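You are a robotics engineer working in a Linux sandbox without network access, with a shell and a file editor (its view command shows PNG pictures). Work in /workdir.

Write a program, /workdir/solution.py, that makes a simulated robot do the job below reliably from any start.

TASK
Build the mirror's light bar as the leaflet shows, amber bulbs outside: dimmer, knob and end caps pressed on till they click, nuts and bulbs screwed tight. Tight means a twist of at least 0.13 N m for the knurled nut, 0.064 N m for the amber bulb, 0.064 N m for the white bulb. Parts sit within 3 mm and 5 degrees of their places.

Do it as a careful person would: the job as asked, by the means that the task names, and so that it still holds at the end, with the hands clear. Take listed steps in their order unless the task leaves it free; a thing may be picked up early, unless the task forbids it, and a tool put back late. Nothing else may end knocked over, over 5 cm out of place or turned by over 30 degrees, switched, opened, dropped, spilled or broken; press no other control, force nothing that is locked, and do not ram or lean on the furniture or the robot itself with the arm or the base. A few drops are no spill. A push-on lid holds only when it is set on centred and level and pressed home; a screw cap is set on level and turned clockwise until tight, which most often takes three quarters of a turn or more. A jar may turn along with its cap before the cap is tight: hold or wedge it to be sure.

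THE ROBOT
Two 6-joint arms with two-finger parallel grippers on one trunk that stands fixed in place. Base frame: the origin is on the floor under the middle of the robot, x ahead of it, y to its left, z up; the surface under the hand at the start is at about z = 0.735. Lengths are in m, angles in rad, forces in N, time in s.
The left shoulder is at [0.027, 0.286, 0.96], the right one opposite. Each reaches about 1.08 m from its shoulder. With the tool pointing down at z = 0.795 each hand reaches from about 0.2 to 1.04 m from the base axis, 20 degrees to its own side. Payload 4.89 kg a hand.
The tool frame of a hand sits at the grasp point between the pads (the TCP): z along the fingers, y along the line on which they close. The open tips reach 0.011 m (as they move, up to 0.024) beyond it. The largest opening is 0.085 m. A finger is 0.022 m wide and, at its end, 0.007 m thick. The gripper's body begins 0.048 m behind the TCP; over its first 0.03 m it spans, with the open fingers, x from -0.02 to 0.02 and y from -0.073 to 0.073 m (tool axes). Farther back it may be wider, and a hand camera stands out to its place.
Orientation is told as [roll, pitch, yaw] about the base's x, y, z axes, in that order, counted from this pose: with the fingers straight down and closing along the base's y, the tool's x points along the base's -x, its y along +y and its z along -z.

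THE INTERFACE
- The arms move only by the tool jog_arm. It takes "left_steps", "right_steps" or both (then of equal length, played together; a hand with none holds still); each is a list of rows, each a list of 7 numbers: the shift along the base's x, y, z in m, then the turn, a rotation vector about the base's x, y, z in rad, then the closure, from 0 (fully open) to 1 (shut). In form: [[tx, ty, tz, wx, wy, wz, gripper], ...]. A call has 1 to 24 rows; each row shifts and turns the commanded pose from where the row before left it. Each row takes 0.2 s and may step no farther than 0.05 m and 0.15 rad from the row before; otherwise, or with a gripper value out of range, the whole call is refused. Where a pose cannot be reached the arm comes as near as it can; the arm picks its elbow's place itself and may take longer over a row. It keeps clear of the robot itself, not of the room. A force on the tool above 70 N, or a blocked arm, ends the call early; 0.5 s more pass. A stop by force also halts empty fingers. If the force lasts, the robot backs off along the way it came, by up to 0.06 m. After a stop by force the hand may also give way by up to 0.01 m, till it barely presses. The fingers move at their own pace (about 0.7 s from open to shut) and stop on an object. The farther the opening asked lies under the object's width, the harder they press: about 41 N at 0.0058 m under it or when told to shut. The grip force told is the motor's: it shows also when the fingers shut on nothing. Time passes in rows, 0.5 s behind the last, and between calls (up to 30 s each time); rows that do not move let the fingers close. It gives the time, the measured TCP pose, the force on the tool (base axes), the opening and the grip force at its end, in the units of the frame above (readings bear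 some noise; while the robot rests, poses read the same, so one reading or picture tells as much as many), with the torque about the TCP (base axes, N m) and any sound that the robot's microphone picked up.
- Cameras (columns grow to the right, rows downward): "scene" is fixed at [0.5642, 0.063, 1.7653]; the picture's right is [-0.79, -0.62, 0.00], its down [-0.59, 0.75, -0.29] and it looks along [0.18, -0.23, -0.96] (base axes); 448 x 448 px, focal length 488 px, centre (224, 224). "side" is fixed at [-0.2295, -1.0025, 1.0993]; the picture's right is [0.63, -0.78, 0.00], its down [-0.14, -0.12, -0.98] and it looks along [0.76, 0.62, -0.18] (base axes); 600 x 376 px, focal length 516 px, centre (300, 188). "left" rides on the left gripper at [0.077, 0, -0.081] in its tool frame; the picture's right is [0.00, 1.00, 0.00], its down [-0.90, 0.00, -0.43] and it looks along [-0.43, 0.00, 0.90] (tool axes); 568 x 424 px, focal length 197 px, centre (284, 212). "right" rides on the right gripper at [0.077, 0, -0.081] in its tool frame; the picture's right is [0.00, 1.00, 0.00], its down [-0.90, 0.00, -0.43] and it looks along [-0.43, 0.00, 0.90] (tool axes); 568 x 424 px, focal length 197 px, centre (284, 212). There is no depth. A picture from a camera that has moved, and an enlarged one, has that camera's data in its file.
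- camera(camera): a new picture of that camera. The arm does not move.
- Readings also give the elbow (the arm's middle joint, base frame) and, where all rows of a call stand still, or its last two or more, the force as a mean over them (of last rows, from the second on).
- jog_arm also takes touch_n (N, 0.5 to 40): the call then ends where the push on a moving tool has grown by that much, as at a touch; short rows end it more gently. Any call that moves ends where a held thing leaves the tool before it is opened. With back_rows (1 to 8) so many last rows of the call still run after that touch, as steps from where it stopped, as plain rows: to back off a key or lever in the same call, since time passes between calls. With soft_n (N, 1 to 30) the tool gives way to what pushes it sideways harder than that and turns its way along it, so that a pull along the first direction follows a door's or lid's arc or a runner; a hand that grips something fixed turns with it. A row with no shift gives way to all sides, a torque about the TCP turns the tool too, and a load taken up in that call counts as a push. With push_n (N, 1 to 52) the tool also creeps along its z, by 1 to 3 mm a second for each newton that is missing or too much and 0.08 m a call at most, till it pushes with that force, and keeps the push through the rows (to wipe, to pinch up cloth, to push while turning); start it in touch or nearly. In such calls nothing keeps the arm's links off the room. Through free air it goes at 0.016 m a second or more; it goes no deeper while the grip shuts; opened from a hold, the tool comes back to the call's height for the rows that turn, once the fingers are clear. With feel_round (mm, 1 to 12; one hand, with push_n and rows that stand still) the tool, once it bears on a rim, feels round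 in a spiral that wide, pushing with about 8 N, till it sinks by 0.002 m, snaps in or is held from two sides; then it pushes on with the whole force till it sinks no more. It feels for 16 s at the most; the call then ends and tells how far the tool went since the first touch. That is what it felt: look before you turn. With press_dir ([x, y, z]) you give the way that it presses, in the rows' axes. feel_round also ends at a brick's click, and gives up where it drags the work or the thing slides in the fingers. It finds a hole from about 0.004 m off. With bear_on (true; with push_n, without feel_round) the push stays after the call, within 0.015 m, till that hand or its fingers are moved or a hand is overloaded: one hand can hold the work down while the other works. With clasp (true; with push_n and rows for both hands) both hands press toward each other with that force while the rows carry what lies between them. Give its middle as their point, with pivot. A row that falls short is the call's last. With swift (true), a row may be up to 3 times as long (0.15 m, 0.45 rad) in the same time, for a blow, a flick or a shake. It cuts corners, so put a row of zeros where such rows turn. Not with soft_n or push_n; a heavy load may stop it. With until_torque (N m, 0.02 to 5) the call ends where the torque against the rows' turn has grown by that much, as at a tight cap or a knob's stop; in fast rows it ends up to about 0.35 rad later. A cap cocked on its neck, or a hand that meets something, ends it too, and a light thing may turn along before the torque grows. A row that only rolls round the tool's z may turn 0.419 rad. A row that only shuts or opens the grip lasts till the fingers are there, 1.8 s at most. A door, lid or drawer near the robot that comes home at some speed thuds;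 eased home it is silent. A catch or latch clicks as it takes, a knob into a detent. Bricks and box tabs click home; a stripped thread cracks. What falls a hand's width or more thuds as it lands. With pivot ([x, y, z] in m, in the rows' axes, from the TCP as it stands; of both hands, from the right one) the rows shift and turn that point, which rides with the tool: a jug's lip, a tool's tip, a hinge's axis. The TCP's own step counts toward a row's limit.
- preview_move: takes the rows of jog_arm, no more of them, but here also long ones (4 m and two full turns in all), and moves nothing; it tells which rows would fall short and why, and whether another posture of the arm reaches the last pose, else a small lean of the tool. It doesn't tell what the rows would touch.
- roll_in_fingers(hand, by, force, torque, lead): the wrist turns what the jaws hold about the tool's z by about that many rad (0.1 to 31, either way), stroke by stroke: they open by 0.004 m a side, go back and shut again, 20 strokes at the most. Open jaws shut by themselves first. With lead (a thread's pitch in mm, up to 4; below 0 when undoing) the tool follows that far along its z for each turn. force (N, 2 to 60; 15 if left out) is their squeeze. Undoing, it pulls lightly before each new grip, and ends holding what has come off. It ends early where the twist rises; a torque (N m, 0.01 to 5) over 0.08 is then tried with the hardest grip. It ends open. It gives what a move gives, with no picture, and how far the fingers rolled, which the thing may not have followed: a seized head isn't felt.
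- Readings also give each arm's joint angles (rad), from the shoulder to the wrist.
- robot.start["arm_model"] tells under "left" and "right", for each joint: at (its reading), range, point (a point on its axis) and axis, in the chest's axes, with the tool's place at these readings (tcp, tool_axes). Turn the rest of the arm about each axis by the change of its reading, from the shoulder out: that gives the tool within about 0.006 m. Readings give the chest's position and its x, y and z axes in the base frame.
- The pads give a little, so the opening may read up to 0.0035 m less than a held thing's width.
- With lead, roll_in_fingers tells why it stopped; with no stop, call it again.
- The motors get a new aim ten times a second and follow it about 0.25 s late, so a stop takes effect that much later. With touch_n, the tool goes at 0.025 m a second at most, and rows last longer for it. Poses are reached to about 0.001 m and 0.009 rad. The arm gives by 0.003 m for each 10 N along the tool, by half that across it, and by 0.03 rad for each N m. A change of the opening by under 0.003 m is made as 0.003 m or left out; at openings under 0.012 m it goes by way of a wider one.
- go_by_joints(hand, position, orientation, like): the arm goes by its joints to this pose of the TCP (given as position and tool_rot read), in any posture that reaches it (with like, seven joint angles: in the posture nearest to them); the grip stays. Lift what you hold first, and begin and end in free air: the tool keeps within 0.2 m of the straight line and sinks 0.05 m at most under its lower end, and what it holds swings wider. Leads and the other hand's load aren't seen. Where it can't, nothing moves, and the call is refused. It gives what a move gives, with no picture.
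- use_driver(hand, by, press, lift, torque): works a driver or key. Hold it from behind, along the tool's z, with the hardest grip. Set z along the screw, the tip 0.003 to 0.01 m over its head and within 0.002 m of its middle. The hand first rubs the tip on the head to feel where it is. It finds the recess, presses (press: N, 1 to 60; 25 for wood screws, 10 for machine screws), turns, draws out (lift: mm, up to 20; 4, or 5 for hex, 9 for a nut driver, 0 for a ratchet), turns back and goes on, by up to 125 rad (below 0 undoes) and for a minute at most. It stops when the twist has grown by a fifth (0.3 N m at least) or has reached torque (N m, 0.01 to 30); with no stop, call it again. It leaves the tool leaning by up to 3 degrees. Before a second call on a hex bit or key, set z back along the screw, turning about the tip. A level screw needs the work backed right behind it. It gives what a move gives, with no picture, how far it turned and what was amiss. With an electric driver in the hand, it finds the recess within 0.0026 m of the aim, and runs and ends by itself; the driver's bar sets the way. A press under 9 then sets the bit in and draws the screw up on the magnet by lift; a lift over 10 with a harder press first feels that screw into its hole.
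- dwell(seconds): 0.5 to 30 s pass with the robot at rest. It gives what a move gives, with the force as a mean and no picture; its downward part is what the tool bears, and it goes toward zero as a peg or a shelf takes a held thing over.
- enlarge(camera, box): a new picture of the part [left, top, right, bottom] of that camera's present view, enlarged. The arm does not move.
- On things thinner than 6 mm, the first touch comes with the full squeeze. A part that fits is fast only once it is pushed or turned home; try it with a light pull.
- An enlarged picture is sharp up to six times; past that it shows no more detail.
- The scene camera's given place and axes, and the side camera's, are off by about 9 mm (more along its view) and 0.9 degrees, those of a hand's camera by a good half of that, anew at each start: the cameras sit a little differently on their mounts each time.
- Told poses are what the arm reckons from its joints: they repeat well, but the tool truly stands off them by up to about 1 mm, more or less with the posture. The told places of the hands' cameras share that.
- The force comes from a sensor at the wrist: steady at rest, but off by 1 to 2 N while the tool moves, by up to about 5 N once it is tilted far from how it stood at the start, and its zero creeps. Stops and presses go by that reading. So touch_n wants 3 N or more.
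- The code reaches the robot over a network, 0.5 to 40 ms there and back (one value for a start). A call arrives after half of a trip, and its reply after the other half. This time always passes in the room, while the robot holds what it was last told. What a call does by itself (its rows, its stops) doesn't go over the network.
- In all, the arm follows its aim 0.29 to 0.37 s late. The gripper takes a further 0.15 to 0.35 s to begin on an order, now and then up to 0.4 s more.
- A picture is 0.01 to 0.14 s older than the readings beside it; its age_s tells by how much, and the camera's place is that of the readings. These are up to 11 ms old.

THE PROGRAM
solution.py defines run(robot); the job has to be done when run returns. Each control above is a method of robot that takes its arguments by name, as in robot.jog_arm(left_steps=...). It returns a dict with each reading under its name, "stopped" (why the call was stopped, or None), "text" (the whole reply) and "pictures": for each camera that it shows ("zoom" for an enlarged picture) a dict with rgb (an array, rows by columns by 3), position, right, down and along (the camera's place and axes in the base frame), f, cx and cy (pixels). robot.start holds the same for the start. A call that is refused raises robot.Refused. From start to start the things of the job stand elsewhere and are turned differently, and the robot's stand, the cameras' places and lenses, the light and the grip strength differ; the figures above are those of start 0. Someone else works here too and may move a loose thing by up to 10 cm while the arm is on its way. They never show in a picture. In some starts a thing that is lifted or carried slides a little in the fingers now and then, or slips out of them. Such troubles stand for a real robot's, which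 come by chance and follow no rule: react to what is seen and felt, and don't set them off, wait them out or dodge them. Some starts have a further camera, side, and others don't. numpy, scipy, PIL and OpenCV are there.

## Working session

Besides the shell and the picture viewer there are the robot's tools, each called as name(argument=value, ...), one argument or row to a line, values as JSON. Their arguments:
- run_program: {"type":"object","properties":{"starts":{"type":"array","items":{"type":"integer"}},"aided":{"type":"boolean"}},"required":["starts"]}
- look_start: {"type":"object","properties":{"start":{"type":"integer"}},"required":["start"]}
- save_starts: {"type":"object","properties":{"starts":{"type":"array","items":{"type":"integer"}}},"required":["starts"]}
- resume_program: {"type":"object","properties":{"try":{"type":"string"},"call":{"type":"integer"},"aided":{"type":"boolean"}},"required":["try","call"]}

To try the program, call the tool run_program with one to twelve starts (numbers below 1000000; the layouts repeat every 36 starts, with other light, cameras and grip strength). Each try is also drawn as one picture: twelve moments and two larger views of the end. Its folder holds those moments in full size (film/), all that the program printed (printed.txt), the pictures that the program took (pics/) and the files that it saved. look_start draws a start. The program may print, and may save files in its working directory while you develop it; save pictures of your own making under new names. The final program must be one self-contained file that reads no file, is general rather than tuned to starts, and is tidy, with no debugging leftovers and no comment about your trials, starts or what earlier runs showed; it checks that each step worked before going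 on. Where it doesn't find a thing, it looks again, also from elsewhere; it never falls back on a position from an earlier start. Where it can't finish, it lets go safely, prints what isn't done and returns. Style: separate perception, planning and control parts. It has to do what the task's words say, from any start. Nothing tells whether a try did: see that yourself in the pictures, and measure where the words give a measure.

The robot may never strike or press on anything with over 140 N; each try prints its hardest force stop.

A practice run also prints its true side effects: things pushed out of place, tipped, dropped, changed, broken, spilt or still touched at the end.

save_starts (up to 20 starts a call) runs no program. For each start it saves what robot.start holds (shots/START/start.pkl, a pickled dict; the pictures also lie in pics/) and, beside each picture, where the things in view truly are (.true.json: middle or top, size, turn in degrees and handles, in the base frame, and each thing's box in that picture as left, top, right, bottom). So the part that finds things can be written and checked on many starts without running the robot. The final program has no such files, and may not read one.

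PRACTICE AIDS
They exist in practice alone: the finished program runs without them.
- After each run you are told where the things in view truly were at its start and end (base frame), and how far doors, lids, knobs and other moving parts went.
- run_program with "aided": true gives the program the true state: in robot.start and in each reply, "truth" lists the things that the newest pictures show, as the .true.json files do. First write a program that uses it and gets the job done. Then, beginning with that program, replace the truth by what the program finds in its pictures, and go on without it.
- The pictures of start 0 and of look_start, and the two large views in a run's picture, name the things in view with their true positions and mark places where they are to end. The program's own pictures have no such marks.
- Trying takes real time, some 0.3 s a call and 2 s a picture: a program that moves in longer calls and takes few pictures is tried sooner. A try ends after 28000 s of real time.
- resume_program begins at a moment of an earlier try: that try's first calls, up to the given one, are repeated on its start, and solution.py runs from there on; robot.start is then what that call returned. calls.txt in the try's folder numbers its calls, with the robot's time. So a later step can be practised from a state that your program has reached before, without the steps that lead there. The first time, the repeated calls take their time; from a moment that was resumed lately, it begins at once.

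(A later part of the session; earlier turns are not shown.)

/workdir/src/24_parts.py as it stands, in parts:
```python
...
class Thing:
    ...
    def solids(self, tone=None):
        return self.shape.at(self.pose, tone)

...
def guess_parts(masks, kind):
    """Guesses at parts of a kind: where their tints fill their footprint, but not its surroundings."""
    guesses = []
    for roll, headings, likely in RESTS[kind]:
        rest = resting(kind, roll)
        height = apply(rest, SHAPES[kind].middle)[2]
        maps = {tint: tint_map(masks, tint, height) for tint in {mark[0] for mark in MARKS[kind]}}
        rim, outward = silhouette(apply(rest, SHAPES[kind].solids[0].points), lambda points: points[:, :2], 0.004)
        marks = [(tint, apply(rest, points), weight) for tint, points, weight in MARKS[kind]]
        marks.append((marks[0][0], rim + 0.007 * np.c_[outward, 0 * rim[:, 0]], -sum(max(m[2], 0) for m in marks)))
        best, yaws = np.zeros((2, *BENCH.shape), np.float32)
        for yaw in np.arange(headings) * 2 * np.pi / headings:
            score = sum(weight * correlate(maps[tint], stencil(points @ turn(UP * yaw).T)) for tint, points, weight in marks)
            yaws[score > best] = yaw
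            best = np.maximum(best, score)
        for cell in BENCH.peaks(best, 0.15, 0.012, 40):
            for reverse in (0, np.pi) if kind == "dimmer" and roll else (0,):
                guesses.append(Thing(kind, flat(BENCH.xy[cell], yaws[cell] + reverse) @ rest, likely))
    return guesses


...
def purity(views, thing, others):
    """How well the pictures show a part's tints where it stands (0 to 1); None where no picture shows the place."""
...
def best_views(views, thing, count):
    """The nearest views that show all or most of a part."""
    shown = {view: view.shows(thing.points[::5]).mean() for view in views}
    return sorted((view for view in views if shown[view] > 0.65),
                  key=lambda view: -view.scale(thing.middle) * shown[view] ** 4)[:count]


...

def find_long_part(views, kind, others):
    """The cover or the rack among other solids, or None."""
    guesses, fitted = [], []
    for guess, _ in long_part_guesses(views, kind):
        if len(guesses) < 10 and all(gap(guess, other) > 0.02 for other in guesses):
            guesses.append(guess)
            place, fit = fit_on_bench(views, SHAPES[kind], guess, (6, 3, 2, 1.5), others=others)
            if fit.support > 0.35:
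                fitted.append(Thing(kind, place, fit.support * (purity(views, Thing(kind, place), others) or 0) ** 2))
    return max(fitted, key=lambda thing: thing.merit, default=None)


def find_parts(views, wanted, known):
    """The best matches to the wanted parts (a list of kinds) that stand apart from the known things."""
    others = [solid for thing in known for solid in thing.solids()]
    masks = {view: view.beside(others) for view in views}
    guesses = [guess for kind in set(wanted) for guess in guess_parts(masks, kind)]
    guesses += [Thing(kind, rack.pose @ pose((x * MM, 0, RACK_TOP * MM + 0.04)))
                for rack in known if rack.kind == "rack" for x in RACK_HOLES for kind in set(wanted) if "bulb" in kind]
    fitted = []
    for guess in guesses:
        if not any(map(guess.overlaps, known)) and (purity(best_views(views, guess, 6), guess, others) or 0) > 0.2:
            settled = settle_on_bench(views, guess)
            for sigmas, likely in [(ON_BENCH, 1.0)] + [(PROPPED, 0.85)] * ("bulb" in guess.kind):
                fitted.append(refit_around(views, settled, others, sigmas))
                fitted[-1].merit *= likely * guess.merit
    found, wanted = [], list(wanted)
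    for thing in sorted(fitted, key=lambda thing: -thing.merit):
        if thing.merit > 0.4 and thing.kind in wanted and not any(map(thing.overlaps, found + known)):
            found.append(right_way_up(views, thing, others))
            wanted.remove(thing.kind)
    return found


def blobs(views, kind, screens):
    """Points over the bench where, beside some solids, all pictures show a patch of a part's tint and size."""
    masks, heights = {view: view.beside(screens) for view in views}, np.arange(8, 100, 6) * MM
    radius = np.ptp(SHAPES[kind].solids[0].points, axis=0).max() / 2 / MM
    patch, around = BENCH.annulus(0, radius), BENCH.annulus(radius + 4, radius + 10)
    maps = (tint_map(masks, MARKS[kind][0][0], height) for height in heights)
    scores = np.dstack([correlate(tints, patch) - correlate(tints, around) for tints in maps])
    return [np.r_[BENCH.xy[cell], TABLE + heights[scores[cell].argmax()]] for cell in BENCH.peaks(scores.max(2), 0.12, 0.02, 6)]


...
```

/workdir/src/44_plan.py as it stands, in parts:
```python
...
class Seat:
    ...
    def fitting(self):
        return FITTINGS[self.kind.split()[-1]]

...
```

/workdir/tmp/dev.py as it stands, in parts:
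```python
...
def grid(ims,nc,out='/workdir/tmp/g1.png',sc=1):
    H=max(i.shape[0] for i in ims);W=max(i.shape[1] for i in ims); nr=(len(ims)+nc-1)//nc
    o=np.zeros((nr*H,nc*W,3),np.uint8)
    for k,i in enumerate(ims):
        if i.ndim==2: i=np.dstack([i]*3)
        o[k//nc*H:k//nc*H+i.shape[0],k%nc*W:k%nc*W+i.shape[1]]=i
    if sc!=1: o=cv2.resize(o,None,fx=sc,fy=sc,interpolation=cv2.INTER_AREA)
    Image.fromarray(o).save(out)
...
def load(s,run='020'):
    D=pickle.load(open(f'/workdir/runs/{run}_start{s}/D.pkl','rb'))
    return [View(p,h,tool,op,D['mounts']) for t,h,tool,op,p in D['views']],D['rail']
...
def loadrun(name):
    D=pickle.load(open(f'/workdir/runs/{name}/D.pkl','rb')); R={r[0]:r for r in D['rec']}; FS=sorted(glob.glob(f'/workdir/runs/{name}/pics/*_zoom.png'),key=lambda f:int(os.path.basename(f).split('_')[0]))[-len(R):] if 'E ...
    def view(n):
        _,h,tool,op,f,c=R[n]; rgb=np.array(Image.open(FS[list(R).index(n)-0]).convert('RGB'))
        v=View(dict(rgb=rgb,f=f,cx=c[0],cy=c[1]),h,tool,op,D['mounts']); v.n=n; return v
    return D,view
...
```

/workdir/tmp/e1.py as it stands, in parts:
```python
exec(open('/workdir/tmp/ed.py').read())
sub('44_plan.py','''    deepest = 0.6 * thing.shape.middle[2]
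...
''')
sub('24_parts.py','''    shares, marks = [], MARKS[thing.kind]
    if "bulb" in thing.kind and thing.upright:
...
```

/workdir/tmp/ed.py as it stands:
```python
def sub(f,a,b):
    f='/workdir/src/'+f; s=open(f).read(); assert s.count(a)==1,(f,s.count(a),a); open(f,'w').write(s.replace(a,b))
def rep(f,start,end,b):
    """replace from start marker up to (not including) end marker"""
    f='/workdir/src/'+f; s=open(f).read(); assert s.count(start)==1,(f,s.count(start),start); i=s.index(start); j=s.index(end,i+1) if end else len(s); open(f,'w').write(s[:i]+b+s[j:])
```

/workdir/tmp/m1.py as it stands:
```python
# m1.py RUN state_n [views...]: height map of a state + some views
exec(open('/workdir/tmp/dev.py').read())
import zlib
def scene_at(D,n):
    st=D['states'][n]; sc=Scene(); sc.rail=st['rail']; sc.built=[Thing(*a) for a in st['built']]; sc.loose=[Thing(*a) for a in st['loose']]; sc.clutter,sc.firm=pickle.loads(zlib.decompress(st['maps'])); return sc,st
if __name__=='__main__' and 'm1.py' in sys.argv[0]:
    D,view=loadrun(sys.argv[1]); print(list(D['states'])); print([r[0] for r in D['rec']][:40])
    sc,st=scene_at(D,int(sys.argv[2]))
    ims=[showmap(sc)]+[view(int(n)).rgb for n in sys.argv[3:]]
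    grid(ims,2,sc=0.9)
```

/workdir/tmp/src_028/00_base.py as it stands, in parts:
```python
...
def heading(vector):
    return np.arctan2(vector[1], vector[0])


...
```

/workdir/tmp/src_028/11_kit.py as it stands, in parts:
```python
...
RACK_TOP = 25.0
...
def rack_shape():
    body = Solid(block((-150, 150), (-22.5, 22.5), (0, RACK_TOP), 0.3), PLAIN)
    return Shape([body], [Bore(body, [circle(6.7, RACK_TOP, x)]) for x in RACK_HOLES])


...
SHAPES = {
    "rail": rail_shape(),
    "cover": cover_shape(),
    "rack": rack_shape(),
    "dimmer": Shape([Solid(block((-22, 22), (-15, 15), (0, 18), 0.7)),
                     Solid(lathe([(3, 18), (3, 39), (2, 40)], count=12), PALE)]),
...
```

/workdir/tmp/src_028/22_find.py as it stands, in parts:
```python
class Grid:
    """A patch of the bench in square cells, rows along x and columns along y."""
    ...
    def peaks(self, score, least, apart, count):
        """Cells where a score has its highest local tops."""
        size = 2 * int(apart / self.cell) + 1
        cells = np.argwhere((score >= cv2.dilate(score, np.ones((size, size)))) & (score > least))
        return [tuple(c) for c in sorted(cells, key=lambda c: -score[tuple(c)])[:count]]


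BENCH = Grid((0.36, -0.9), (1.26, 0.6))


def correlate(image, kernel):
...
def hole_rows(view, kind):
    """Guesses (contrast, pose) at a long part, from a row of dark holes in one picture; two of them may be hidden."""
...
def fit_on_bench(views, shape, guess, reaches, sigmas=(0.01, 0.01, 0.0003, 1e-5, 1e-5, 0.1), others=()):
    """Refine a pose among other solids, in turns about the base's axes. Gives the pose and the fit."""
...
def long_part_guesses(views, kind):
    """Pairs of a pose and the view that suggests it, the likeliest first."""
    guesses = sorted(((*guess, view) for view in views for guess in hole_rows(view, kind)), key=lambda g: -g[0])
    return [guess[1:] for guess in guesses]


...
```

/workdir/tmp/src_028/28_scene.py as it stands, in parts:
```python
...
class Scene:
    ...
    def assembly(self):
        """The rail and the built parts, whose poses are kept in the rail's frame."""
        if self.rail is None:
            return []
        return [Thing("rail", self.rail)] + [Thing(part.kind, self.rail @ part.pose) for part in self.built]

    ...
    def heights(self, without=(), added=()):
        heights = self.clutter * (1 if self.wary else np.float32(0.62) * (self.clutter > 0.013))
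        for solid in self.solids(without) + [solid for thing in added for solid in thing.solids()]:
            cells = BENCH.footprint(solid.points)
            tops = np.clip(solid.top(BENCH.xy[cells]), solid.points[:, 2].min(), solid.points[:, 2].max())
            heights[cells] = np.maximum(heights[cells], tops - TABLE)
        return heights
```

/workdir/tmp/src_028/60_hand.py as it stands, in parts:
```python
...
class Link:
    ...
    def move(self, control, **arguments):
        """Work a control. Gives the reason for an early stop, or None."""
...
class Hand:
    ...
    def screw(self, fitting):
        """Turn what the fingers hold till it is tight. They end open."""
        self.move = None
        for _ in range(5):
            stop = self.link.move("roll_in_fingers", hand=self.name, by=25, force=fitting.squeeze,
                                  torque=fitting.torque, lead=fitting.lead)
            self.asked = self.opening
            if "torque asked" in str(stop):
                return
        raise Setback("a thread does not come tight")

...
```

```bash
cd /workdir && cat > tmp/e.py <<'E'
exec(open('/workdir/tmp/ed.py').read())
sub('60_hand.py','''        for _ in range(5):
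            stop = self.link.move("roll_in_fingers", hand=self.name, by=25, force=fitting.squeeze,
''','''        run_down = 2 * np.pi * (fitting.thread / fitting.lead - 1)  # the last turn is to be made without a break
        for angle in (run_down, 25, 25, 25, 25):
            stop = self.link.move("roll_in_fingers", hand=self.name, by=min(angle, 25), force=fitting.squeeze,
''')
E
python3 tmp/e.py; cat tmp/dev.py; cat > tmp/r1.py <<'E'
exec(open('/workdir/tmp/m1.py').read())
run=sys.argv[1]
D,view=loadrun(run); b=int(re.search(r'\[(\d+)\] SURVEY',open(f'/workdir/runs/{run}/log.txt').read()).group(1))
views=[view(r[0]) for r in D['rec'] if r[0]<=b]; n=min(k for k in D['states'] if k>0); sc,st=scene_at(D,n)
for k,s in D['states'].items():
    r=[(t[1][:2,3].round(3).tolist(),round(heading(t[1][:,0])/DEG),round(t[2],2)) for t in s['loose'] if t[0]=='rack']
    if r and r!=globals().get('last'): print(k,r); last=r
others=[s for t in sc.assembly+[t for t in sc.loose if t.kind=='cover'] for s in t.solids()]
guesses=[]
gs=sorted(((*guess, v) for v in views for guess in hole_rows(v, 'rack')), key=lambda g: -g[0])
for c,guess,v in gs:
    if len(guesses)<16 and all(gap(guess, other) > 0.02 for other in guesses):
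        guesses.append(guess)
        place, fit = fit_on_bench(views, SHAPES['rack'], guess, (6, 3, 2, 1.5), others=others)
        print(round(c,2),v.n,place[:2,3].round(3),round(heading(place[:,0])/DEG),round(fit.support,2),fit.count,purity(views,Thing('rack',place),others))
rk=[t for t in sc.loose if t.kind=='rack'][0]
grid([v.rgb for v in best_views(views,rk,4)],2,sc=0.8)
E
python3 tmp/r1.py 028_start28
```

```text
import glob,json,pickle,sys,os
from PIL import Image
for _f in sorted(glob.glob('/workdir/src/[0-8]*.py')): exec(compile(open(_f).read(),_f,'exec'))
np.set_printoptions(precision=4,suppress=True,linewidth=170)
TOOL_DOWN=np.diag([-1.,1,-1])
def toolof(st,h): return pose(st[h+'_position'],Rotation.from_euler('xyz',st[h+'_tool_rot']).as_matrix()@TOOL_DOWN)
def loadpic(f):
    p=json.load(open(f[:-4]+'.json')); p['rgb']=np.array(Image.open(f).convert('RGB')); return p
def camtool(p): return pose(p['position'],Rotation.from_matrix(np.array([p['right'],p['down'],p['along']]).T).as_matrix())@inverse(CAMERA_ON_TOOL)
def draw(view,items,scale=1,img=None,col=(255,0,255)):
    im=cv2.resize(view.rgb,None,fx=scale,fy=scale,interpolation=cv2.INTER_CUBIC) if img is None else img
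    for shape,T in items:
        tc=inverse(view.camera)@T
        P,n,t=visible_outline(view,shape,tc,[])
        for q in view.pixels(apply(tc,P)):
            q=np.round((q+0.5)*scale-0.5).astype(int)
            if 0<=q[0]<im.shape[1] and 0<=q[1]<im.shape[0]: im[q[1],q[0]]=col
    return im
def grid(ims,nc,out='/workdir/tmp/g1.png',sc=1):
    H=max(i.shape[0] for i in ims);W=max(i.shape[1] for i in ims); nr=(len(ims)+nc-1)//nc
    o=np.zeros((nr*H,nc*W,3),np.uint8)
    for k,i in enumerate(ims):
        if i.ndim==2: i=np.dstack([i]*3)
        o[k//nc*H:k//nc*H+i.shape[0],k%nc*W:k%nc*W+i.shape[1]]=i
    if sc!=1: o=cv2.resize(o,None,fx=sc,fy=sc,interpolation=cv2.INTER_AREA)
    Image.fromarray(o).save(out)
sys.path.insert(0,'/workdir/tmp')
from truth import truth
import time
def load(s,run='020'):
    D=pickle.load(open(f'/workdir/runs/{run}_start{s}/D.pkl','rb'))
    return [View(p,h,tool,op,D['mounts']) for t,h,tool,op,p in D['views']],D['rail']
SET=(0,5,9,10,12,15,16,21,26,32,33,34)
def mosaic(views,z,G=None):
    G=G or BENCH
    st=[]
    for v in views:
        px=G.pixels(v,TABLE+z); im=v.sample(v.smooth,px); m=v.sample(v.clear,px,nearest=True)>0
        im[~m]=np.nan; st.append(im)
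    import warnings
    with warnings.catch_warnings():
        warnings.simplefilter('ignore'); return np.nan_to_num(np.nanmedian(st,0)).astype(np.uint8)
def load2(s):
    views,_=load(s); m,k=pickle.load(open('/workdir/tmp/cal.pkl','rb'))[s]; views[0].mounts.update(m)
    return views,[Thing(*a) for a in k]
NAMES={'dimmer':'dimmer module','cap':'end cap','nut':'knurled nut','knob':'dimmer knob','sleeve':'lamp sleeve','rosette':'brass rosette','cover':'steel cover'}
WANT=['dimmer']+['nut','cap','amber bulb','white bulb']*2+['knob']+['rosette','sleeve']*4
def load3(s):
    views,known=load2(s); F=pickle.load(open('/workdir/tmp/found.pkl','rb'))[s]
    sc=Scene(); sc.rail=known[0].pose; sc.loose=known[1:]+[Thing(*a) for a in F]
    return views,sc
def showmap(sc,H=None):
    H=sc.heights() if H is None else H
    im=cv2.applyColorMap(np.clip(np.sqrt(H/0.18)*255,0,255).astype(np.uint8),cv2.COLORMAP_TURBO)[...,::-1].copy()
    im[(H==0)&sc.firm]=(200,200,200); im[(H==0)&~sc.firm]=(90,90,90)
    return im[::-1,::-1].copy()
def loadrun(name):
    D=pickle.load(open(f'/workdir/runs/{name}/D.pkl','rb')); R={r[0]:r for r in D['rec']}; FS=sorted(glob.glob(f'/workdir/runs/{name}/pics/*_zoom.png'),key=lambda f:int(os.path.basename(f).split('_')[0]))[-len(R):] if 'END' in open(f'/workdir/runs/{name}/log.txt').read()[-30:] else None
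    def view(n):
        _,h,tool,op,f,c=R[n]; rgb=np.array(Image.open(FS[list(R).index(n)-0]).convert('RGB'))
        v=View(dict(rgb=rgb,f=f,cx=c[0],cy=c[1]),h,tool,op,D['mounts']); v.n=n; return v
    return D,view
def overlay(D,v):
    im=v.rgb.copy()
    for e in D['ev']:
        if e[1]!=v.n: continue
        if e[0]=='rail':
            sc=Scene(); sc.rail=e[2]; sc.built=[Thing(*a) for a in e[3]]; im=draw(v,[(sc.rail_shape,sc.rail)],img=im)
        if e[0]=='held': im=draw(v,[(SHAPES[e[2]],v.tool@e[3])],img=im,col=(0,255,0))
        if e[0]=='part': im=draw(v,[(SHAPES[e[2]],e[4])],img=im,col=(0,255,255))
    cv2.putText(im,str(v.n),(3,14),0,0.5,(255,0,0),2); return im
54 [([0.614, 0.143], 3, np.float64(0.22))]
2.01 40 [ 0.887 -0.312] 17 0.13 40 0.0
1.97 14 [0.614 0.143] 3 0.58 88 0.6142414808273315
1.91 26 [ 0.785 -0.081] 129 0.09 29 0.0
1.87 34 [ 0.744 -0.235] 88 0.14 56 0.0
1.7 40 [ 0.894 -0.215] 7 0.17 63 0.0021786391735076904
1.69 28 [ 0.745 -0.174] 88 0.15 57 0.0
1.69 24 [ 0.745 -0.146] 86 0.18 77 0.0
1.67 30 [ 0.772 -0.299] 88 0.11 60 0.0
1.66 40 [ 0.775 -0.11 ] 90 0.09 51 0.0
1.66 36 [ 0.779 -0.212] 48 0.17 71 0.0
1.65 40 [ 0.816 -0.24 ] 66 0.09 36 0.0
1.65 11 [ 0.991 -0.227] 89 0.18 66 0.08493292331695557
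1.65 40 [ 0.834 -0.096] 120 0.1 42 0.0
1.65 40 [ 0.796 -0.025] 125 0.06 23 0.0
1.64 30 [ 0.776 -0.179] 89 0.11 63 0.0
1.64 28 [ 0.832 -0.21 ] 41 0.11 44 0.0
```

View /workdir/tmp/g1.png

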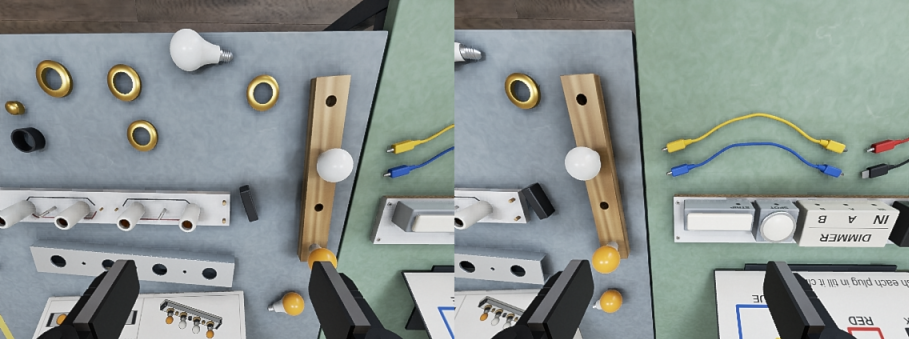

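```bash
cd /workdir && cp tmp/g1.png tmp/g2.png; python3 tmp/r1.py 028_start29 | head -8; grep SURVEY runs/028_start2[89]/log.txt | cut -c1-330
```

```text
52 [([0.951, 0.19], 1, np.float64(0.3))]
500 [([0.791, 0.187], -179, np.float64(0.48))]
2.14 39 [0.909 0.069] 89 0.38 64 0.13660132884979248
2.06 22 [0.951 0.19 ] 1 0.66 148 0.6693195104598999
1.95 18 [0.799 0.187] 1 0.19 55 0.9078869819641113
1.83 5 [ 0.8   -0.226] 9 0.08 38 0.0
1.81 37 [ 0.846 -0.273] 16 0.21 101 0.0
1.78 30 [ 0.95  -0.066] 15 0.11 35 0.0
runs/028_start28/log.txt:[40] SURVEY 276s [0.7407, -0.2049] 88.7 19 18 cov:0.90 rac:0.22 kno:0.96 sle:0.95 sle:0.93 nut:0.92 cap:0.90 sle:0.90 cap:0.82 ros:0.81 sle:0.80 whi:0.80 ros:0.80 nut:0.77 dim:0.75 ros:0.73 whi:0.71 ros:0.63 amb:0.59
runs/028_start28/log.txt:[502] SURVEY 1012s [0.7427, -0.2032] 89.0 1 1 rac:0.67 amb:0.80
runs/028_start29/log.txt:[39] SURVEY 271s [0.8074, -0.1198] 90.0 19 17 cov:0.88 rac:0.30 kno:0.99 sle:0.99 sle:0.98 sle:0.98 nut:0.97 cap:0.95 sle:0.93 cap:0.91 ros:0.85 dim:0.83 ros:0.81 ros:0.79 whi:0.78 ros:0.77 nut:0.71 whi:0.55
runs/028_start29/log.txt:[471] SURVEY 908s [0.8084, -0.12] 89.7 3 3 rac:0.48 amb:0.67 amb:0.60 whi:0.56
```

```bash
cd /workdir && cat > tmp/e.py <<'E'
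exec(open('/workdir/tmp/ed.py').read())
sub('11_kit.py','(0, RACK_TOP), 0.3), PLAIN)','(0, RACK_TOP), 0.3), YELLOW)')
rep('24_parts.py','def find_long_part','def find_parts','''def find_long_part(views, kind, others):
    """The cover or the rack among other solids, or None."""
    guesses, fitted = [], []
    for guess, view in long_part_guesses(views, kind):
        if len(guesses) < 10 and all(gap(guess, other) > 0.02 for other in guesses):
            if (purity([view], Thing(kind, guess), others) or 0) > 0.5:
                guesses.append(guess)
    for guess in guesses:
        place, fit = fit_on_bench(views, SHAPES[kind], guess, (6, 3, 2, 1.5), others=others)
        if fit.support > 0.35:
            fitted.append(Thing(kind, place, fit.support * (purity(views, Thing(kind, place), others) or 0) ** 2))
    return max(fitted, key=lambda thing: thing.merit, default=None)


''')
E
python3 tmp/e.py; cat > tmp/r2.py <<'E'
exec(open('/workdir/tmp/m1.py').read())
cv2.setNumThreads(1)
def job(run):
    D,view=loadrun(run); n=min(k for k in D['states'] if k>0); b=int(re.search(r'\[(\d+)\] SURVEY',open(f'/workdir/runs/{run}/log.txt').read()).group(1))
    views=[view(r[0]) for r in D['rec'] if r[0]<=b]; sc,st=scene_at(D,n); out=run; known=sc.assembly[:1]
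    for kind in('cover','rack'):
        t0=time.time(); t=find_long_part(views,kind,[s for k in known for s in k.solids()]); o=[x for x in sc.loose if x.kind==kind][0]
        out+=f' | {kind} {time.time()-t0:.0f}s '+('None' if t is None else f'{t.merit:.2f} (was {o.merit:.2f}) d {((t.middle-o.middle)[:2]/MM).round(1)}'); known+=[t] if t else []
    return out
import multiprocessing as mp
for r in mp.Pool(2).imap(job,sys.argv[1:]): print(r,flush=True)
E
nproc; python3 tmp/r2.py $(cd runs; ls -d 02[678]_start*)
```

```text
2
026_start10 | cover 5s 0.95 (was 0.95) d [0. 0.] | rack 4s 0.77 (was 0.69) d [-0.   0.3]
026_start15 | cover 5s 0.82 (was 0.82) d [0. 0.] | rack 3s 0.71 (was 0.95) d [-0.1  0. ]
026_start21 | cover 5s 0.93 (was 0.93) d [0. 0.] | rack 3s 0.70 (was 0.78) d [-0.2 -0.2]
026_start5 | cover 6s 0.88 (was 0.88) d [0. 0.] | rack 4s 0.73 (was 0.75) d [-0.1 -0.2]
027_start17 | cover 6s 0.90 (was 0.90) d [0. 0.] | rack 3s 0.60 (was 0.57) d [-0.1  0.2]
027_start18 | cover 5s 0.94 (was 0.94) d [0. 0.] | rack 4s 0.77 (was 0.71) d [-0.2 -0. ]
027_start19 | cover 5s 0.85 (was 0.85) d [0. 0.] | rack 4s 0.81 (was 0.91) d [-0.2 -0.1]
027_start20 | cover 5s 0.91 (was 0.91) d [0. 0.] | rack 4s 0.73 (was 0.65) d [-0.3  0.2]
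027_start22 | cover 5s 0.83 (was 0.83) d [0. 0.] | rack 4s 0.62 (was 0.63) d [-0.4  0.1]
027_start23 | cover 6s 0.96 (was 0.96) d [0. 0.] | rack 4s 0.73 (was 0.95) d [-0.2  0. ]
028_start24 | cover 5s 0.94 (was 0.94) d [0. 0.] | rack 4s 0.74 (was 0.75) d [-0.1  0.1]
028_start25 | cover 5s 0.95 (was 0.95) d [0. 0.] | rack 4s 0.71 (was 0.97) d [-0.2 -0.2]
028_start26 | cover 6s 0.89 (was 0.89) d [0. 0.] | rack 4s 0.85 (was 1.00) d [-0.2  0.1]
028_start27 | cover 5s 0.88 (was 0.88) d [0. 0.] | rack 4s 0.75 (was 0.83) d [-0.6  0. ]
028_start28 | cover 5s 0.90 (was 0.90) d [0. 0.] | rack 4s 0.66 (was 0.22) d [79.7  4.5]
028_start29 | cover 5s 0.88 (was 0.88) d [0. 0.] | rack 4s 0.52 (was 0.30) d [-155.4   -3.3]
```

```bash
cd /workdir && cat tmp/truth.py | head -30; python3 - <<'E'
import sys,glob,json,numpy as np
R=[]
for f in glob.glob('/workdir/shots/*/pics/*.true.json'):
    d=json.load(open(f)); d=d if isinstance(d,list) else d.get('things',d)
    for o in d:
        m=o.get('middle') or o.get('top')
        if m: R.append((np.hypot(m[0],m[1]),m[0],m[1],o.get('name'),f.split('/')[3]))
R=sorted(set(R)); print(len(R)); print(R[-6:]); A=np.array([r[1:3] for r in R]); print(A.min(0),A.max(0)); print({r[3] for r in R})
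E
```

```text
import json,pickle,glob
def truth(s):
    T={}
    for f in glob.glob(f'/workdir/shots/{s}/pics/*.true.json'):
        for t in json.load(open(f))['things']:
            T[(t['name'],tuple(t['centre']))]=t
    return list(T.values())
0
[]Traceback (most recent call last):
  File "<stdin>", line 8, in <module>
    return umr_minimum(a, axis, None, out, keepdims, initial, where)
ValueError: zero-size array to reduction operation minimum which has no identity
```

```bash
cd /workdir && python3 - <<'E'
import sys,glob,json,numpy as np
R=[]
for f in glob.glob('/workdir/shots/*/pics/*.true.json'):
    for o in json.load(open(f))['things']:
        m=o['centre']
        R.append((round(float(np.hypot(m[0],m[1])),3),m[0],m[1],o.get('name'),f.split('/')[3]))
R=sorted(set(R)); print(len(R)); print(R[-6:]); A=np.array([r[1:3] for r in R]); print(A.min(0),A.max(0)); print({r[3] for r in R}); print(len({r[4] for r in R}))
E
```

```text
576
[(1.121, 1.034, -0.433, 'lamp sleeve', '5'), (1.122, 0.985, -0.537, 'dimmer knob', '11'), (1.129, 1.025, -0.474, 'lamp sleeve', '21'), (1.135, 1.023, -0.491, 'lamp sleeve', '10'), (1.181, 0.998, -0.632, 'dimmer knob', '5'), (1.19, 1.103, -0.446, 'lamp sleeve', '18')]
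[ 0.493 -0.656] [1.103 0.31 ]
{'brass rosette', 'lamp sleeve', 'dimmer knob', 'knurled nut', 'dimmer module', 'steel cover', 'end cap', 'lamp rail'}
36
```

```bash
cd /workdir && cat > tmp/e.py <<'E'
exec(open('/workdir/tmp/ed.py').read())
sub('22_find.py','''BENCH = Grid((0.36, -0.9), (1.26, 0.6))
''','''BENCH = Grid((0.36, -0.9), (1.26, 0.6))
WITHIN_REACH = np.linalg.norm(BENCH.xy, axis=-1) < 1.3
''')
sub('24_parts.py','BENCH.peaks(best, 0.15, 0.012, 40)','BENCH.peaks(best * WITHIN_REACH, 0.15, 0.012, 40)')
sub('24_parts.py','''    return [np.r_[BENCH.xy[cell], TABLE + heights[scores[cell].argmax()]] for cell in BENCH.peaks(scores.max(2), 0.12, 0.02, 6)]
''','''    cells = BENCH.peaks(scores.max(2) * WITHIN_REACH, 0.12, 0.02, 6)
    return [np.r_[BENCH.xy[cell], TABLE + heights[scores[cell].argmax()]] for cell in cells]
''')
E
python3 tmp/e.py; MS=6 ./dev.sh
```

```text
2355 solution.py
```

run_program(
  starts=[30,31,35,27,1,2],
)

```text
start 30: the program ran to its end; ended at 2121 s after 724 calls; force stops 0; side effects: none; picture: runs/031_start30/film.png
truly, at the start (base frame, m): lamp rail middle [0.708, -0.105, 0.77], turned -90.0 degrees; steel cover middle [0.823, -0.124, 0.748], turned -96.0 degrees; brass rosette middle [0.636, 0.057, 0.74], turned -98.0 degrees; lamp sleeve middle [0.583, -0.337, 0.746], turned -153.0 degrees; brass rosette middle [0.559, 0.019, 0.74], turned 72.0 degrees; lamp sleeve middle [0.682, -0.349, 0.746], turned 105.0 degrees; brass rosette middle [0.538, 0.101, 0.74], turned -69.0 degrees; lamp sleeve middle [0.926, -0.438, 0.746], turned -81.0 degrees; brass rosette middle [0.626, -0.171, 0.74], turned -130.0 degrees; lamp sleeve middle [0.773, -0.43, 0.746], turned -38.0 degrees; dimmer module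 middle [0.624, -0.27, 0.75], turned 89.0 degrees; knurled nut middle [0.601, -0.085, 0.743], turned -5.0 degrees; end cap middle [0.914, 0.057, 0.743], turned -149.0 degrees; knurled nut middle [0.535, -0.272, 0.743], turned -2.0 degrees; end cap middle [0.552, -0.145, 0.743], turned -170.0 degrees; dimmer knob middle [0.883, -0.375, 0.743], turned -85.0 degrees
truly, at the end (base frame, m): lamp rail middle [0.713, -0.123, 0.77], turned -133.0 degrees; steel cover middle [0.713, -0.123, 0.763], turned -133.0 degrees; brass rosette middle [0.745, -0.089, 0.781], turned -135.0 degrees; lamp sleeve middle [0.812, -0.02, 0.797], turned -42.0 degrees; brass rosette middle [0.681, -0.158, 0.781], turned 161.0 degrees; lamp sleeve middle [0.745, -0.089, 0.797], turned 124.0 degrees; brass rosette middle [0.81, -0.019, 0.781], turned -103.0 degrees; lamp sleeve middle [0.615, -0.228, 0.797], turned -13.0 degrees; brass rosette middle [0.615, -0.228, 0.781], turned 94.0 degrees; lamp sleeve middle [0.681, -0.158, 0.797], turned -19.0 degrees; dimmer module middle [0.713, -0.124, 0.77], turned 47.0 degrees; knurled nut middle [0.778, -0.054, 0.784], turned 104.0 degrees; end cap middle [0.848, 0.02, 0.764], turned 46.0 degrees; knurled nut middle [0.648, -0.192, 0.784], turned 174.0 degrees; end cap middle [0.577, -0.267, 0.764], turned 46.0 degrees; dimmer knob middle [0.713, -0.124, 0.787], turned 172.0 degrees
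Setback: the rail is not where it was.
Setback: the rail is not where it was.
Setback: the rail is not where it was.
Setback: the rail is not to be seen.
Setback: the rail is not to be seen.
Setback: the rail is not to be seen.
Setback: the rail is not to be seen.
Not done: the white bulb at +48 mm.

start 31: the program ran to its end; ended at 1798 s after 579 calls; force stops 0; side effects: none; picture: runs/031_start31/film.png
truly, at the start (base frame, m): lamp rail middle [0.812, -0.261, 0.77], turned -91.0 degrees; steel cover middle [0.895, -0.216, 0.748], turned -92.0 degrees; brass rosette middle [0.726, -0.161, 0.74], turned 12.0 degrees; lamp sleeve middle [0.894, -0.469, 0.746], turned 12.0 degrees; brass rosette middle [0.641, -0.097, 0.74], turned 1.0 degrees; lamp sleeve middle [0.705, -0.424, 0.746], turned -35.0 degrees; brass rosette middle [0.715, -0.091, 0.74], turned -99.0 degrees; lamp sleeve middle [0.632, -0.455, 0.746], turned -61.0 degrees; brass rosette middle [0.646, -0.224, 0.74], turned 140.0 degrees; lamp sleeve middle [0.88, -0.548, 0.746], turned 81.0 degrees; dimmer module middle [0.649, -0.321, 0.75], turned 129.0 degrees; knurled nut middle [0.706, -0.516, 0.743], turned 46.0 degrees; end cap middle [0.611, 0.099, 0.743], turned -17.0 degrees; knurled nut middle [0.795, -0.511, 0.743], turned 147.0 degrees; end cap middle [0.716, -0.595, 0.743], turned 90.0 degrees; dimmer knob middle [0.66, -0.531, 0.743], turned 26.0 degrees
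truly, at the end (base frame, m): lamp rail middle [0.816, -0.271, 0.77], turned -122.0 degrees; steel cover middle [0.815, -0.272, 0.763], turned -122.0 degrees; brass rosette middle [0.79, -0.312, 0.781], turned -7.0 degrees; lamp sleeve middle [0.79, -0.312, 0.797], turned -157.0 degrees; brass rosette middle [0.84, -0.231, 0.781], turned -35.0 degrees; lamp sleeve middle [0.892, -0.151, 0.797], turned -170.0 degrees; brass rosette middle [0.892, -0.151, 0.781], turned -10.0 degrees; lamp sleeve middle [0.84, -0.231, 0.797], turned -81.0 degrees; brass rosette middle [0.739, -0.392, 0.781], turned 16.0 degrees; lamp sleeve middle [0.739, -0.392, 0.797], turned 146.0 degrees; dimmer module middle [0.816, -0.272, 0.77], turned 58.0 degrees; knurled nut middle [0.765, -0.352, 0.784], turned -6.0 degrees; end cap middle [0.921, -0.104, 0.764], turned 58.0 degrees; knurled nut middle [0.866, -0.191, 0.784], turned 88.0 degrees; end cap middle [0.71, -0.438, 0.764], turned 58.0 degrees; dimmer knob middle [0.816, -0.272, 0.787], turned 82.0 degrees
Setback: the white bulb at +48 mm is not seen in its place.
The light bar is built.

start 35: the program ran to its end; ended at 1739 s after 558 calls; force stops 0; side effects: none; picture: runs/031_start35/film.png
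truly, at the start (base frame, m): lamp rail middle [0.743, -0.162, 0.77], turned -80.0 degrees; steel cover middle [0.917, -0.214, 0.748], turned -96.0 degrees; brass rosette middle [0.599, 0.015, 0.74], turned -60.0 degrees; lamp sleeve middle [0.64, -0.267, 0.746], turned 93.0 degrees; brass rosette middle [0.627, -0.09, 0.74], turned -33.0 degrees; lamp sleeve middle [0.79, -0.447, 0.746], turned -52.0 degrees; brass rosette middle [0.631, -0.167, 0.74], turned -88.0 degrees; lamp sleeve middle [0.849, -0.543, 0.746], turned -179.0 degrees; brass rosette middle [0.594, -0.443, 0.74], turned -95.0 degrees; lamp sleeve middle [0.948, -0.484, 0.746], turned 168.0 degrees; dimmer module middle [0.666, -0.44, 0.75], turned 159.0 degrees; knurled nut middle [0.599, -0.538, 0.743], turned 40.0 degrees; end cap middle [0.889, 0.012, 0.749], turned -116.0 degrees; knurled nut middle [0.572, -0.349, 0.743], turned 100.0 degrees; end cap middle [0.853, -0.456, 0.743], turned 4.0 degrees; dimmer knob middle [0.678, -0.551, 0.743], turned -34.0 degrees
truly, at the end (base frame, m): lamp rail middle [0.739, -0.169, 0.77], turned -113.0 degrees; steel cover middle [0.738, -0.169, 0.763], turned -113.0 degrees; brass rosette middle [0.794, -0.037, 0.781], turned 114.0 degrees; lamp sleeve middle [0.794, -0.037, 0.797], turned -142.0 degrees; brass rosette middle [0.757, -0.125, 0.781], turned -89.0 degrees; lamp sleeve middle [0.756, -0.125, 0.797], turned -178.0 degrees; brass rosette middle [0.72, -0.213, 0.781], turned 12.0 degrees; lamp sleeve middle [0.684, -0.301, 0.797], turned -146.0 degrees; brass rosette middle [0.684, -0.301, 0.781], turned 135.0 degrees; lamp sleeve middle [0.721, -0.213, 0.797], turned -93.0 degrees; dimmer module middle [0.739, -0.169, 0.77], turned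 -113.0 degrees; knurled nut middle [0.702, -0.257, 0.784], turned -69.0 degrees; end cap middle [0.814, 0.013, 0.764], turned -113.0 degrees; knurled nut middle [0.775, -0.081, 0.784], turned -156.0 degrees; end cap middle [0.663, -0.352, 0.764], turned 68.0 degrees; dimmer knob middle [0.739, -0.169, 0.787], turned 66.0 degrees
Setback: the rail is not where it was.
The light bar is built.

start 27: the program ran to its end; ended at 1777 s after 545 calls; force stops 0; side effects: none; picture: runs/031_start27/film.png
truly, at the start (base frame, m): lamp rail middle [0.735, -0.11, 0.77], turned -93.0 degrees; steel cover middle [0.828, -0.107, 0.748], turned -88.0 degrees; brass rosette middle [0.631, 0.011, 0.74], turned -128.0 degrees; lamp sleeve middle [0.515, -0.167, 0.746], turned 114.0 degrees; brass rosette middle [0.509, -0.29, 0.74], turned -105.0 degrees; lamp sleeve middle [0.647, -0.382, 0.746], turned 132.0 degrees; brass rosette middle [0.556, 0.073, 0.74], turned -85.0 degrees; lamp sleeve middle [0.547, -0.493, 0.746], turned -167.0 degrees; brass rosette middle [0.615, -0.241, 0.74], turned 112.0 degrees; lamp sleeve middle [1.034, -0.409, 0.746], turned 24.0 degrees; dimmer module middle [0.571, -0.369, 0.75], turned -42.0 degrees; knurled nut middle [0.651, -0.302, 0.743], turned 147.0 degrees; end cap middle [0.903, 0.004, 0.743], turned -170.0 degrees; knurled nut middle [0.703, -0.396, 0.743], turned 36.0 degrees; end cap middle [0.826, -0.378, 0.743], turned 170.0 degrees; dimmer knob middle [0.9, -0.406, 0.743], turned -159.0 degrees
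truly, at the end (base frame, m): lamp rail middle [0.737, -0.11, 0.77], turned -106.0 degrees; steel cover middle [0.737, -0.11, 0.763], turned -105.0 degrees; brass rosette middle [0.749, -0.064, 0.781], turned -114.0 degrees; lamp sleeve middle [0.775, 0.027, 0.797], turned -20.0 degrees; brass rosette middle [0.699, -0.247, 0.781], turned -30.0 degrees; lamp sleeve middle [0.749, -0.064, 0.797], turned 176.0 degrees; brass rosette middle [0.775, 0.028, 0.781], turned 22.0 degrees; lamp sleeve middle [0.699, -0.247, 0.797], turned 55.0 degrees; brass rosette middle [0.725, -0.156, 0.781], turned 141.0 degrees; lamp sleeve middle [0.725, -0.155, 0.797], turned -33.0 degrees; dimmer module middle [0.738, -0.11, 0.77], turned 75.0 degrees; knurled nut middle [0.763, -0.018, 0.784], turned 111.0 degrees; end cap middle [0.791, 0.08, 0.764], turned 74.0 degrees; knurled nut middle [0.712, -0.201, 0.784], turned 166.0 degrees; end cap middle [0.684, -0.3, 0.764], turned -106.0 degrees; dimmer knob middle [0.738, -0.11, 0.787], turned 90.0 degrees
Setback: the cover is not between the fingers.
The light bar is built.

start 1: the program ran to its end; ended at 1701 s after 526 calls; force stops 0; side effects: none; picture: runs/031_start1/film.png
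truly, at the start (base frame, m): lamp rail middle [0.805, -0.16, 0.77], turned -90.0 degrees; steel cover middle [0.9, -0.252, 0.748], turned 88.0 degrees; brass rosette middle [0.731, 0.051, 0.74], turned -100.0 degrees; lamp sleeve middle [0.62, -0.548, 0.746], turned 131.0 degrees; brass rosette middle [0.602, 0.036, 0.74], turned -55.0 degrees; lamp sleeve middle [0.999, -0.471, 0.746], turned 159.0 degrees; brass rosette middle [0.728, -0.112, 0.74], turned -154.0 degrees; lamp sleeve middle [0.642, -0.415, 0.746], turned 78.0 degrees; brass rosette middle [0.639, -0.181, 0.74], turned 140.0 degrees; lamp sleeve middle [0.719, -0.285, 0.746], turned -61.0 degrees; dimmer module middle [0.734, -0.026, 0.75], turned 76.0 degrees; knurled nut middle [0.7, -0.19, 0.743], turned 116.0 degrees; end cap middle [1.036, 0.102, 0.743], turned -170.0 degrees; knurled nut middle [0.702, -0.419, 0.743], turned -114.0 degrees; end cap middle [0.708, -0.493, 0.743], turned -67.0 degrees; dimmer knob middle [0.783, -0.425, 0.743], turned -163.0 degrees
truly, at the end (base frame, m): lamp rail middle [0.807, -0.161, 0.77], turned -100.0 degrees; steel cover middle [0.807, -0.161, 0.763], turned 80.0 degrees; brass rosette middle [0.83, -0.021, 0.781], turned 30.0 degrees; lamp sleeve middle [0.783, -0.302, 0.797], turned 121.0 degrees; brass rosette middle [0.814, -0.114, 0.781], turned 68.0 degrees; lamp sleeve middle [0.798, -0.208, 0.797], turned -121.0 degrees; brass rosette middle [0.799, -0.208, 0.781], turned -119.0 degrees; lamp sleeve middle [0.814, -0.114, 0.797], turned 37.0 degrees; brass rosette middle [0.783, -0.302, 0.781], turned 173.0 degrees; lamp sleeve middle [0.83, -0.021, 0.797], turned -112.0 degrees; dimmer module middle [0.807, -0.161, 0.77], turned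 80.0 degrees; knurled nut middle [0.823, -0.067, 0.784], turned 39.0 degrees; end cap middle [0.84, 0.034, 0.764], turned 80.0 degrees; knurled nut middle [0.791, -0.255, 0.784], turned -94.0 degrees; end cap middle [0.774, -0.356, 0.764], turned -100.0 degrees; dimmer knob middle [0.807, -0.161, 0.787], turned -86.0 degrees
The light bar is built.

start 2: the program ran to its end; ended at 1732 s after 529 calls; force stops 0; side effects: none; picture: runs/031_start2/film.png
truly, at the start (base frame, m): lamp rail middle [0.766, -0.17, 0.77], turned -86.0 degrees; steel cover middle [0.895, -0.151, 0.748], turned -92.0 degrees; brass rosette middle [0.616, 0.064, 0.74], turned -92.0 degrees; lamp sleeve middle [0.589, -0.174, 0.746], turned -135.0 degrees; brass rosette middle [0.632, -0.017, 0.74], turned -95.0 degrees; lamp sleeve middle [0.682, -0.289, 0.746], turned -50.0 degrees; brass rosette middle [0.655, -0.113, 0.74], turned 85.0 degrees; lamp sleeve middle [0.809, -0.469, 0.746], turned 155.0 degrees; brass rosette middle [0.584, -0.099, 0.74], turned -3.0 degrees; lamp sleeve middle [1.015, -0.424, 0.746], turned -17.0 degrees; dimmer module middle [0.67, -0.446, 0.75], turned -176.0 degrees; knurled nut middle [0.689, -0.187, 0.743], turned 14.0 degrees; end cap middle [0.871, 0.077, 0.749], turned -87.0 degrees; knurled nut middle [0.615, -0.341, 0.743], turned 169.0 degrees; end cap middle [0.864, -0.388, 0.743], turned -177.0 degrees; dimmer knob middle [0.639, -0.386, 0.743], turned -81.0 degrees
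truly, at the end (base frame, m): lamp rail middle [0.751, -0.175, 0.77], turned -124.0 degrees; steel cover middle [0.752, -0.175, 0.763], turned -124.0 degrees; brass rosette middle [0.832, -0.057, 0.781], turned -166.0 degrees; lamp sleeve middle [0.832, -0.057, 0.797], turned -34.0 degrees; brass rosette middle [0.778, -0.136, 0.781], turned -132.0 degrees; lamp sleeve middle [0.778, -0.135, 0.797], turned -41.0 degrees; brass rosette middle [0.671, -0.292, 0.781], turned -178.0 degrees; lamp sleeve middle [0.671, -0.293, 0.797], turned 135.0 degrees; brass rosette middle [0.725, -0.214, 0.781], turned 70.0 degrees; lamp sleeve middle [0.725, -0.214, 0.797], turned -96.0 degrees; dimmer module middle [0.752, -0.175, 0.77], turned -124.0 degrees; knurled nut middle [0.804, -0.096, 0.784], turned 76.0 degrees; end cap middle [0.862, -0.011, 0.764], turned -125.0 degrees; knurled nut middle [0.698, -0.254, 0.784], turned 0.0 degrees; end cap middle [0.641, -0.338, 0.764], turned 55.0 degrees; dimmer knob middle [0.752, -0.175, 0.787], turned -109.0 degrees
Setback: the sleeve is not where it was.
The light bar is built.
```

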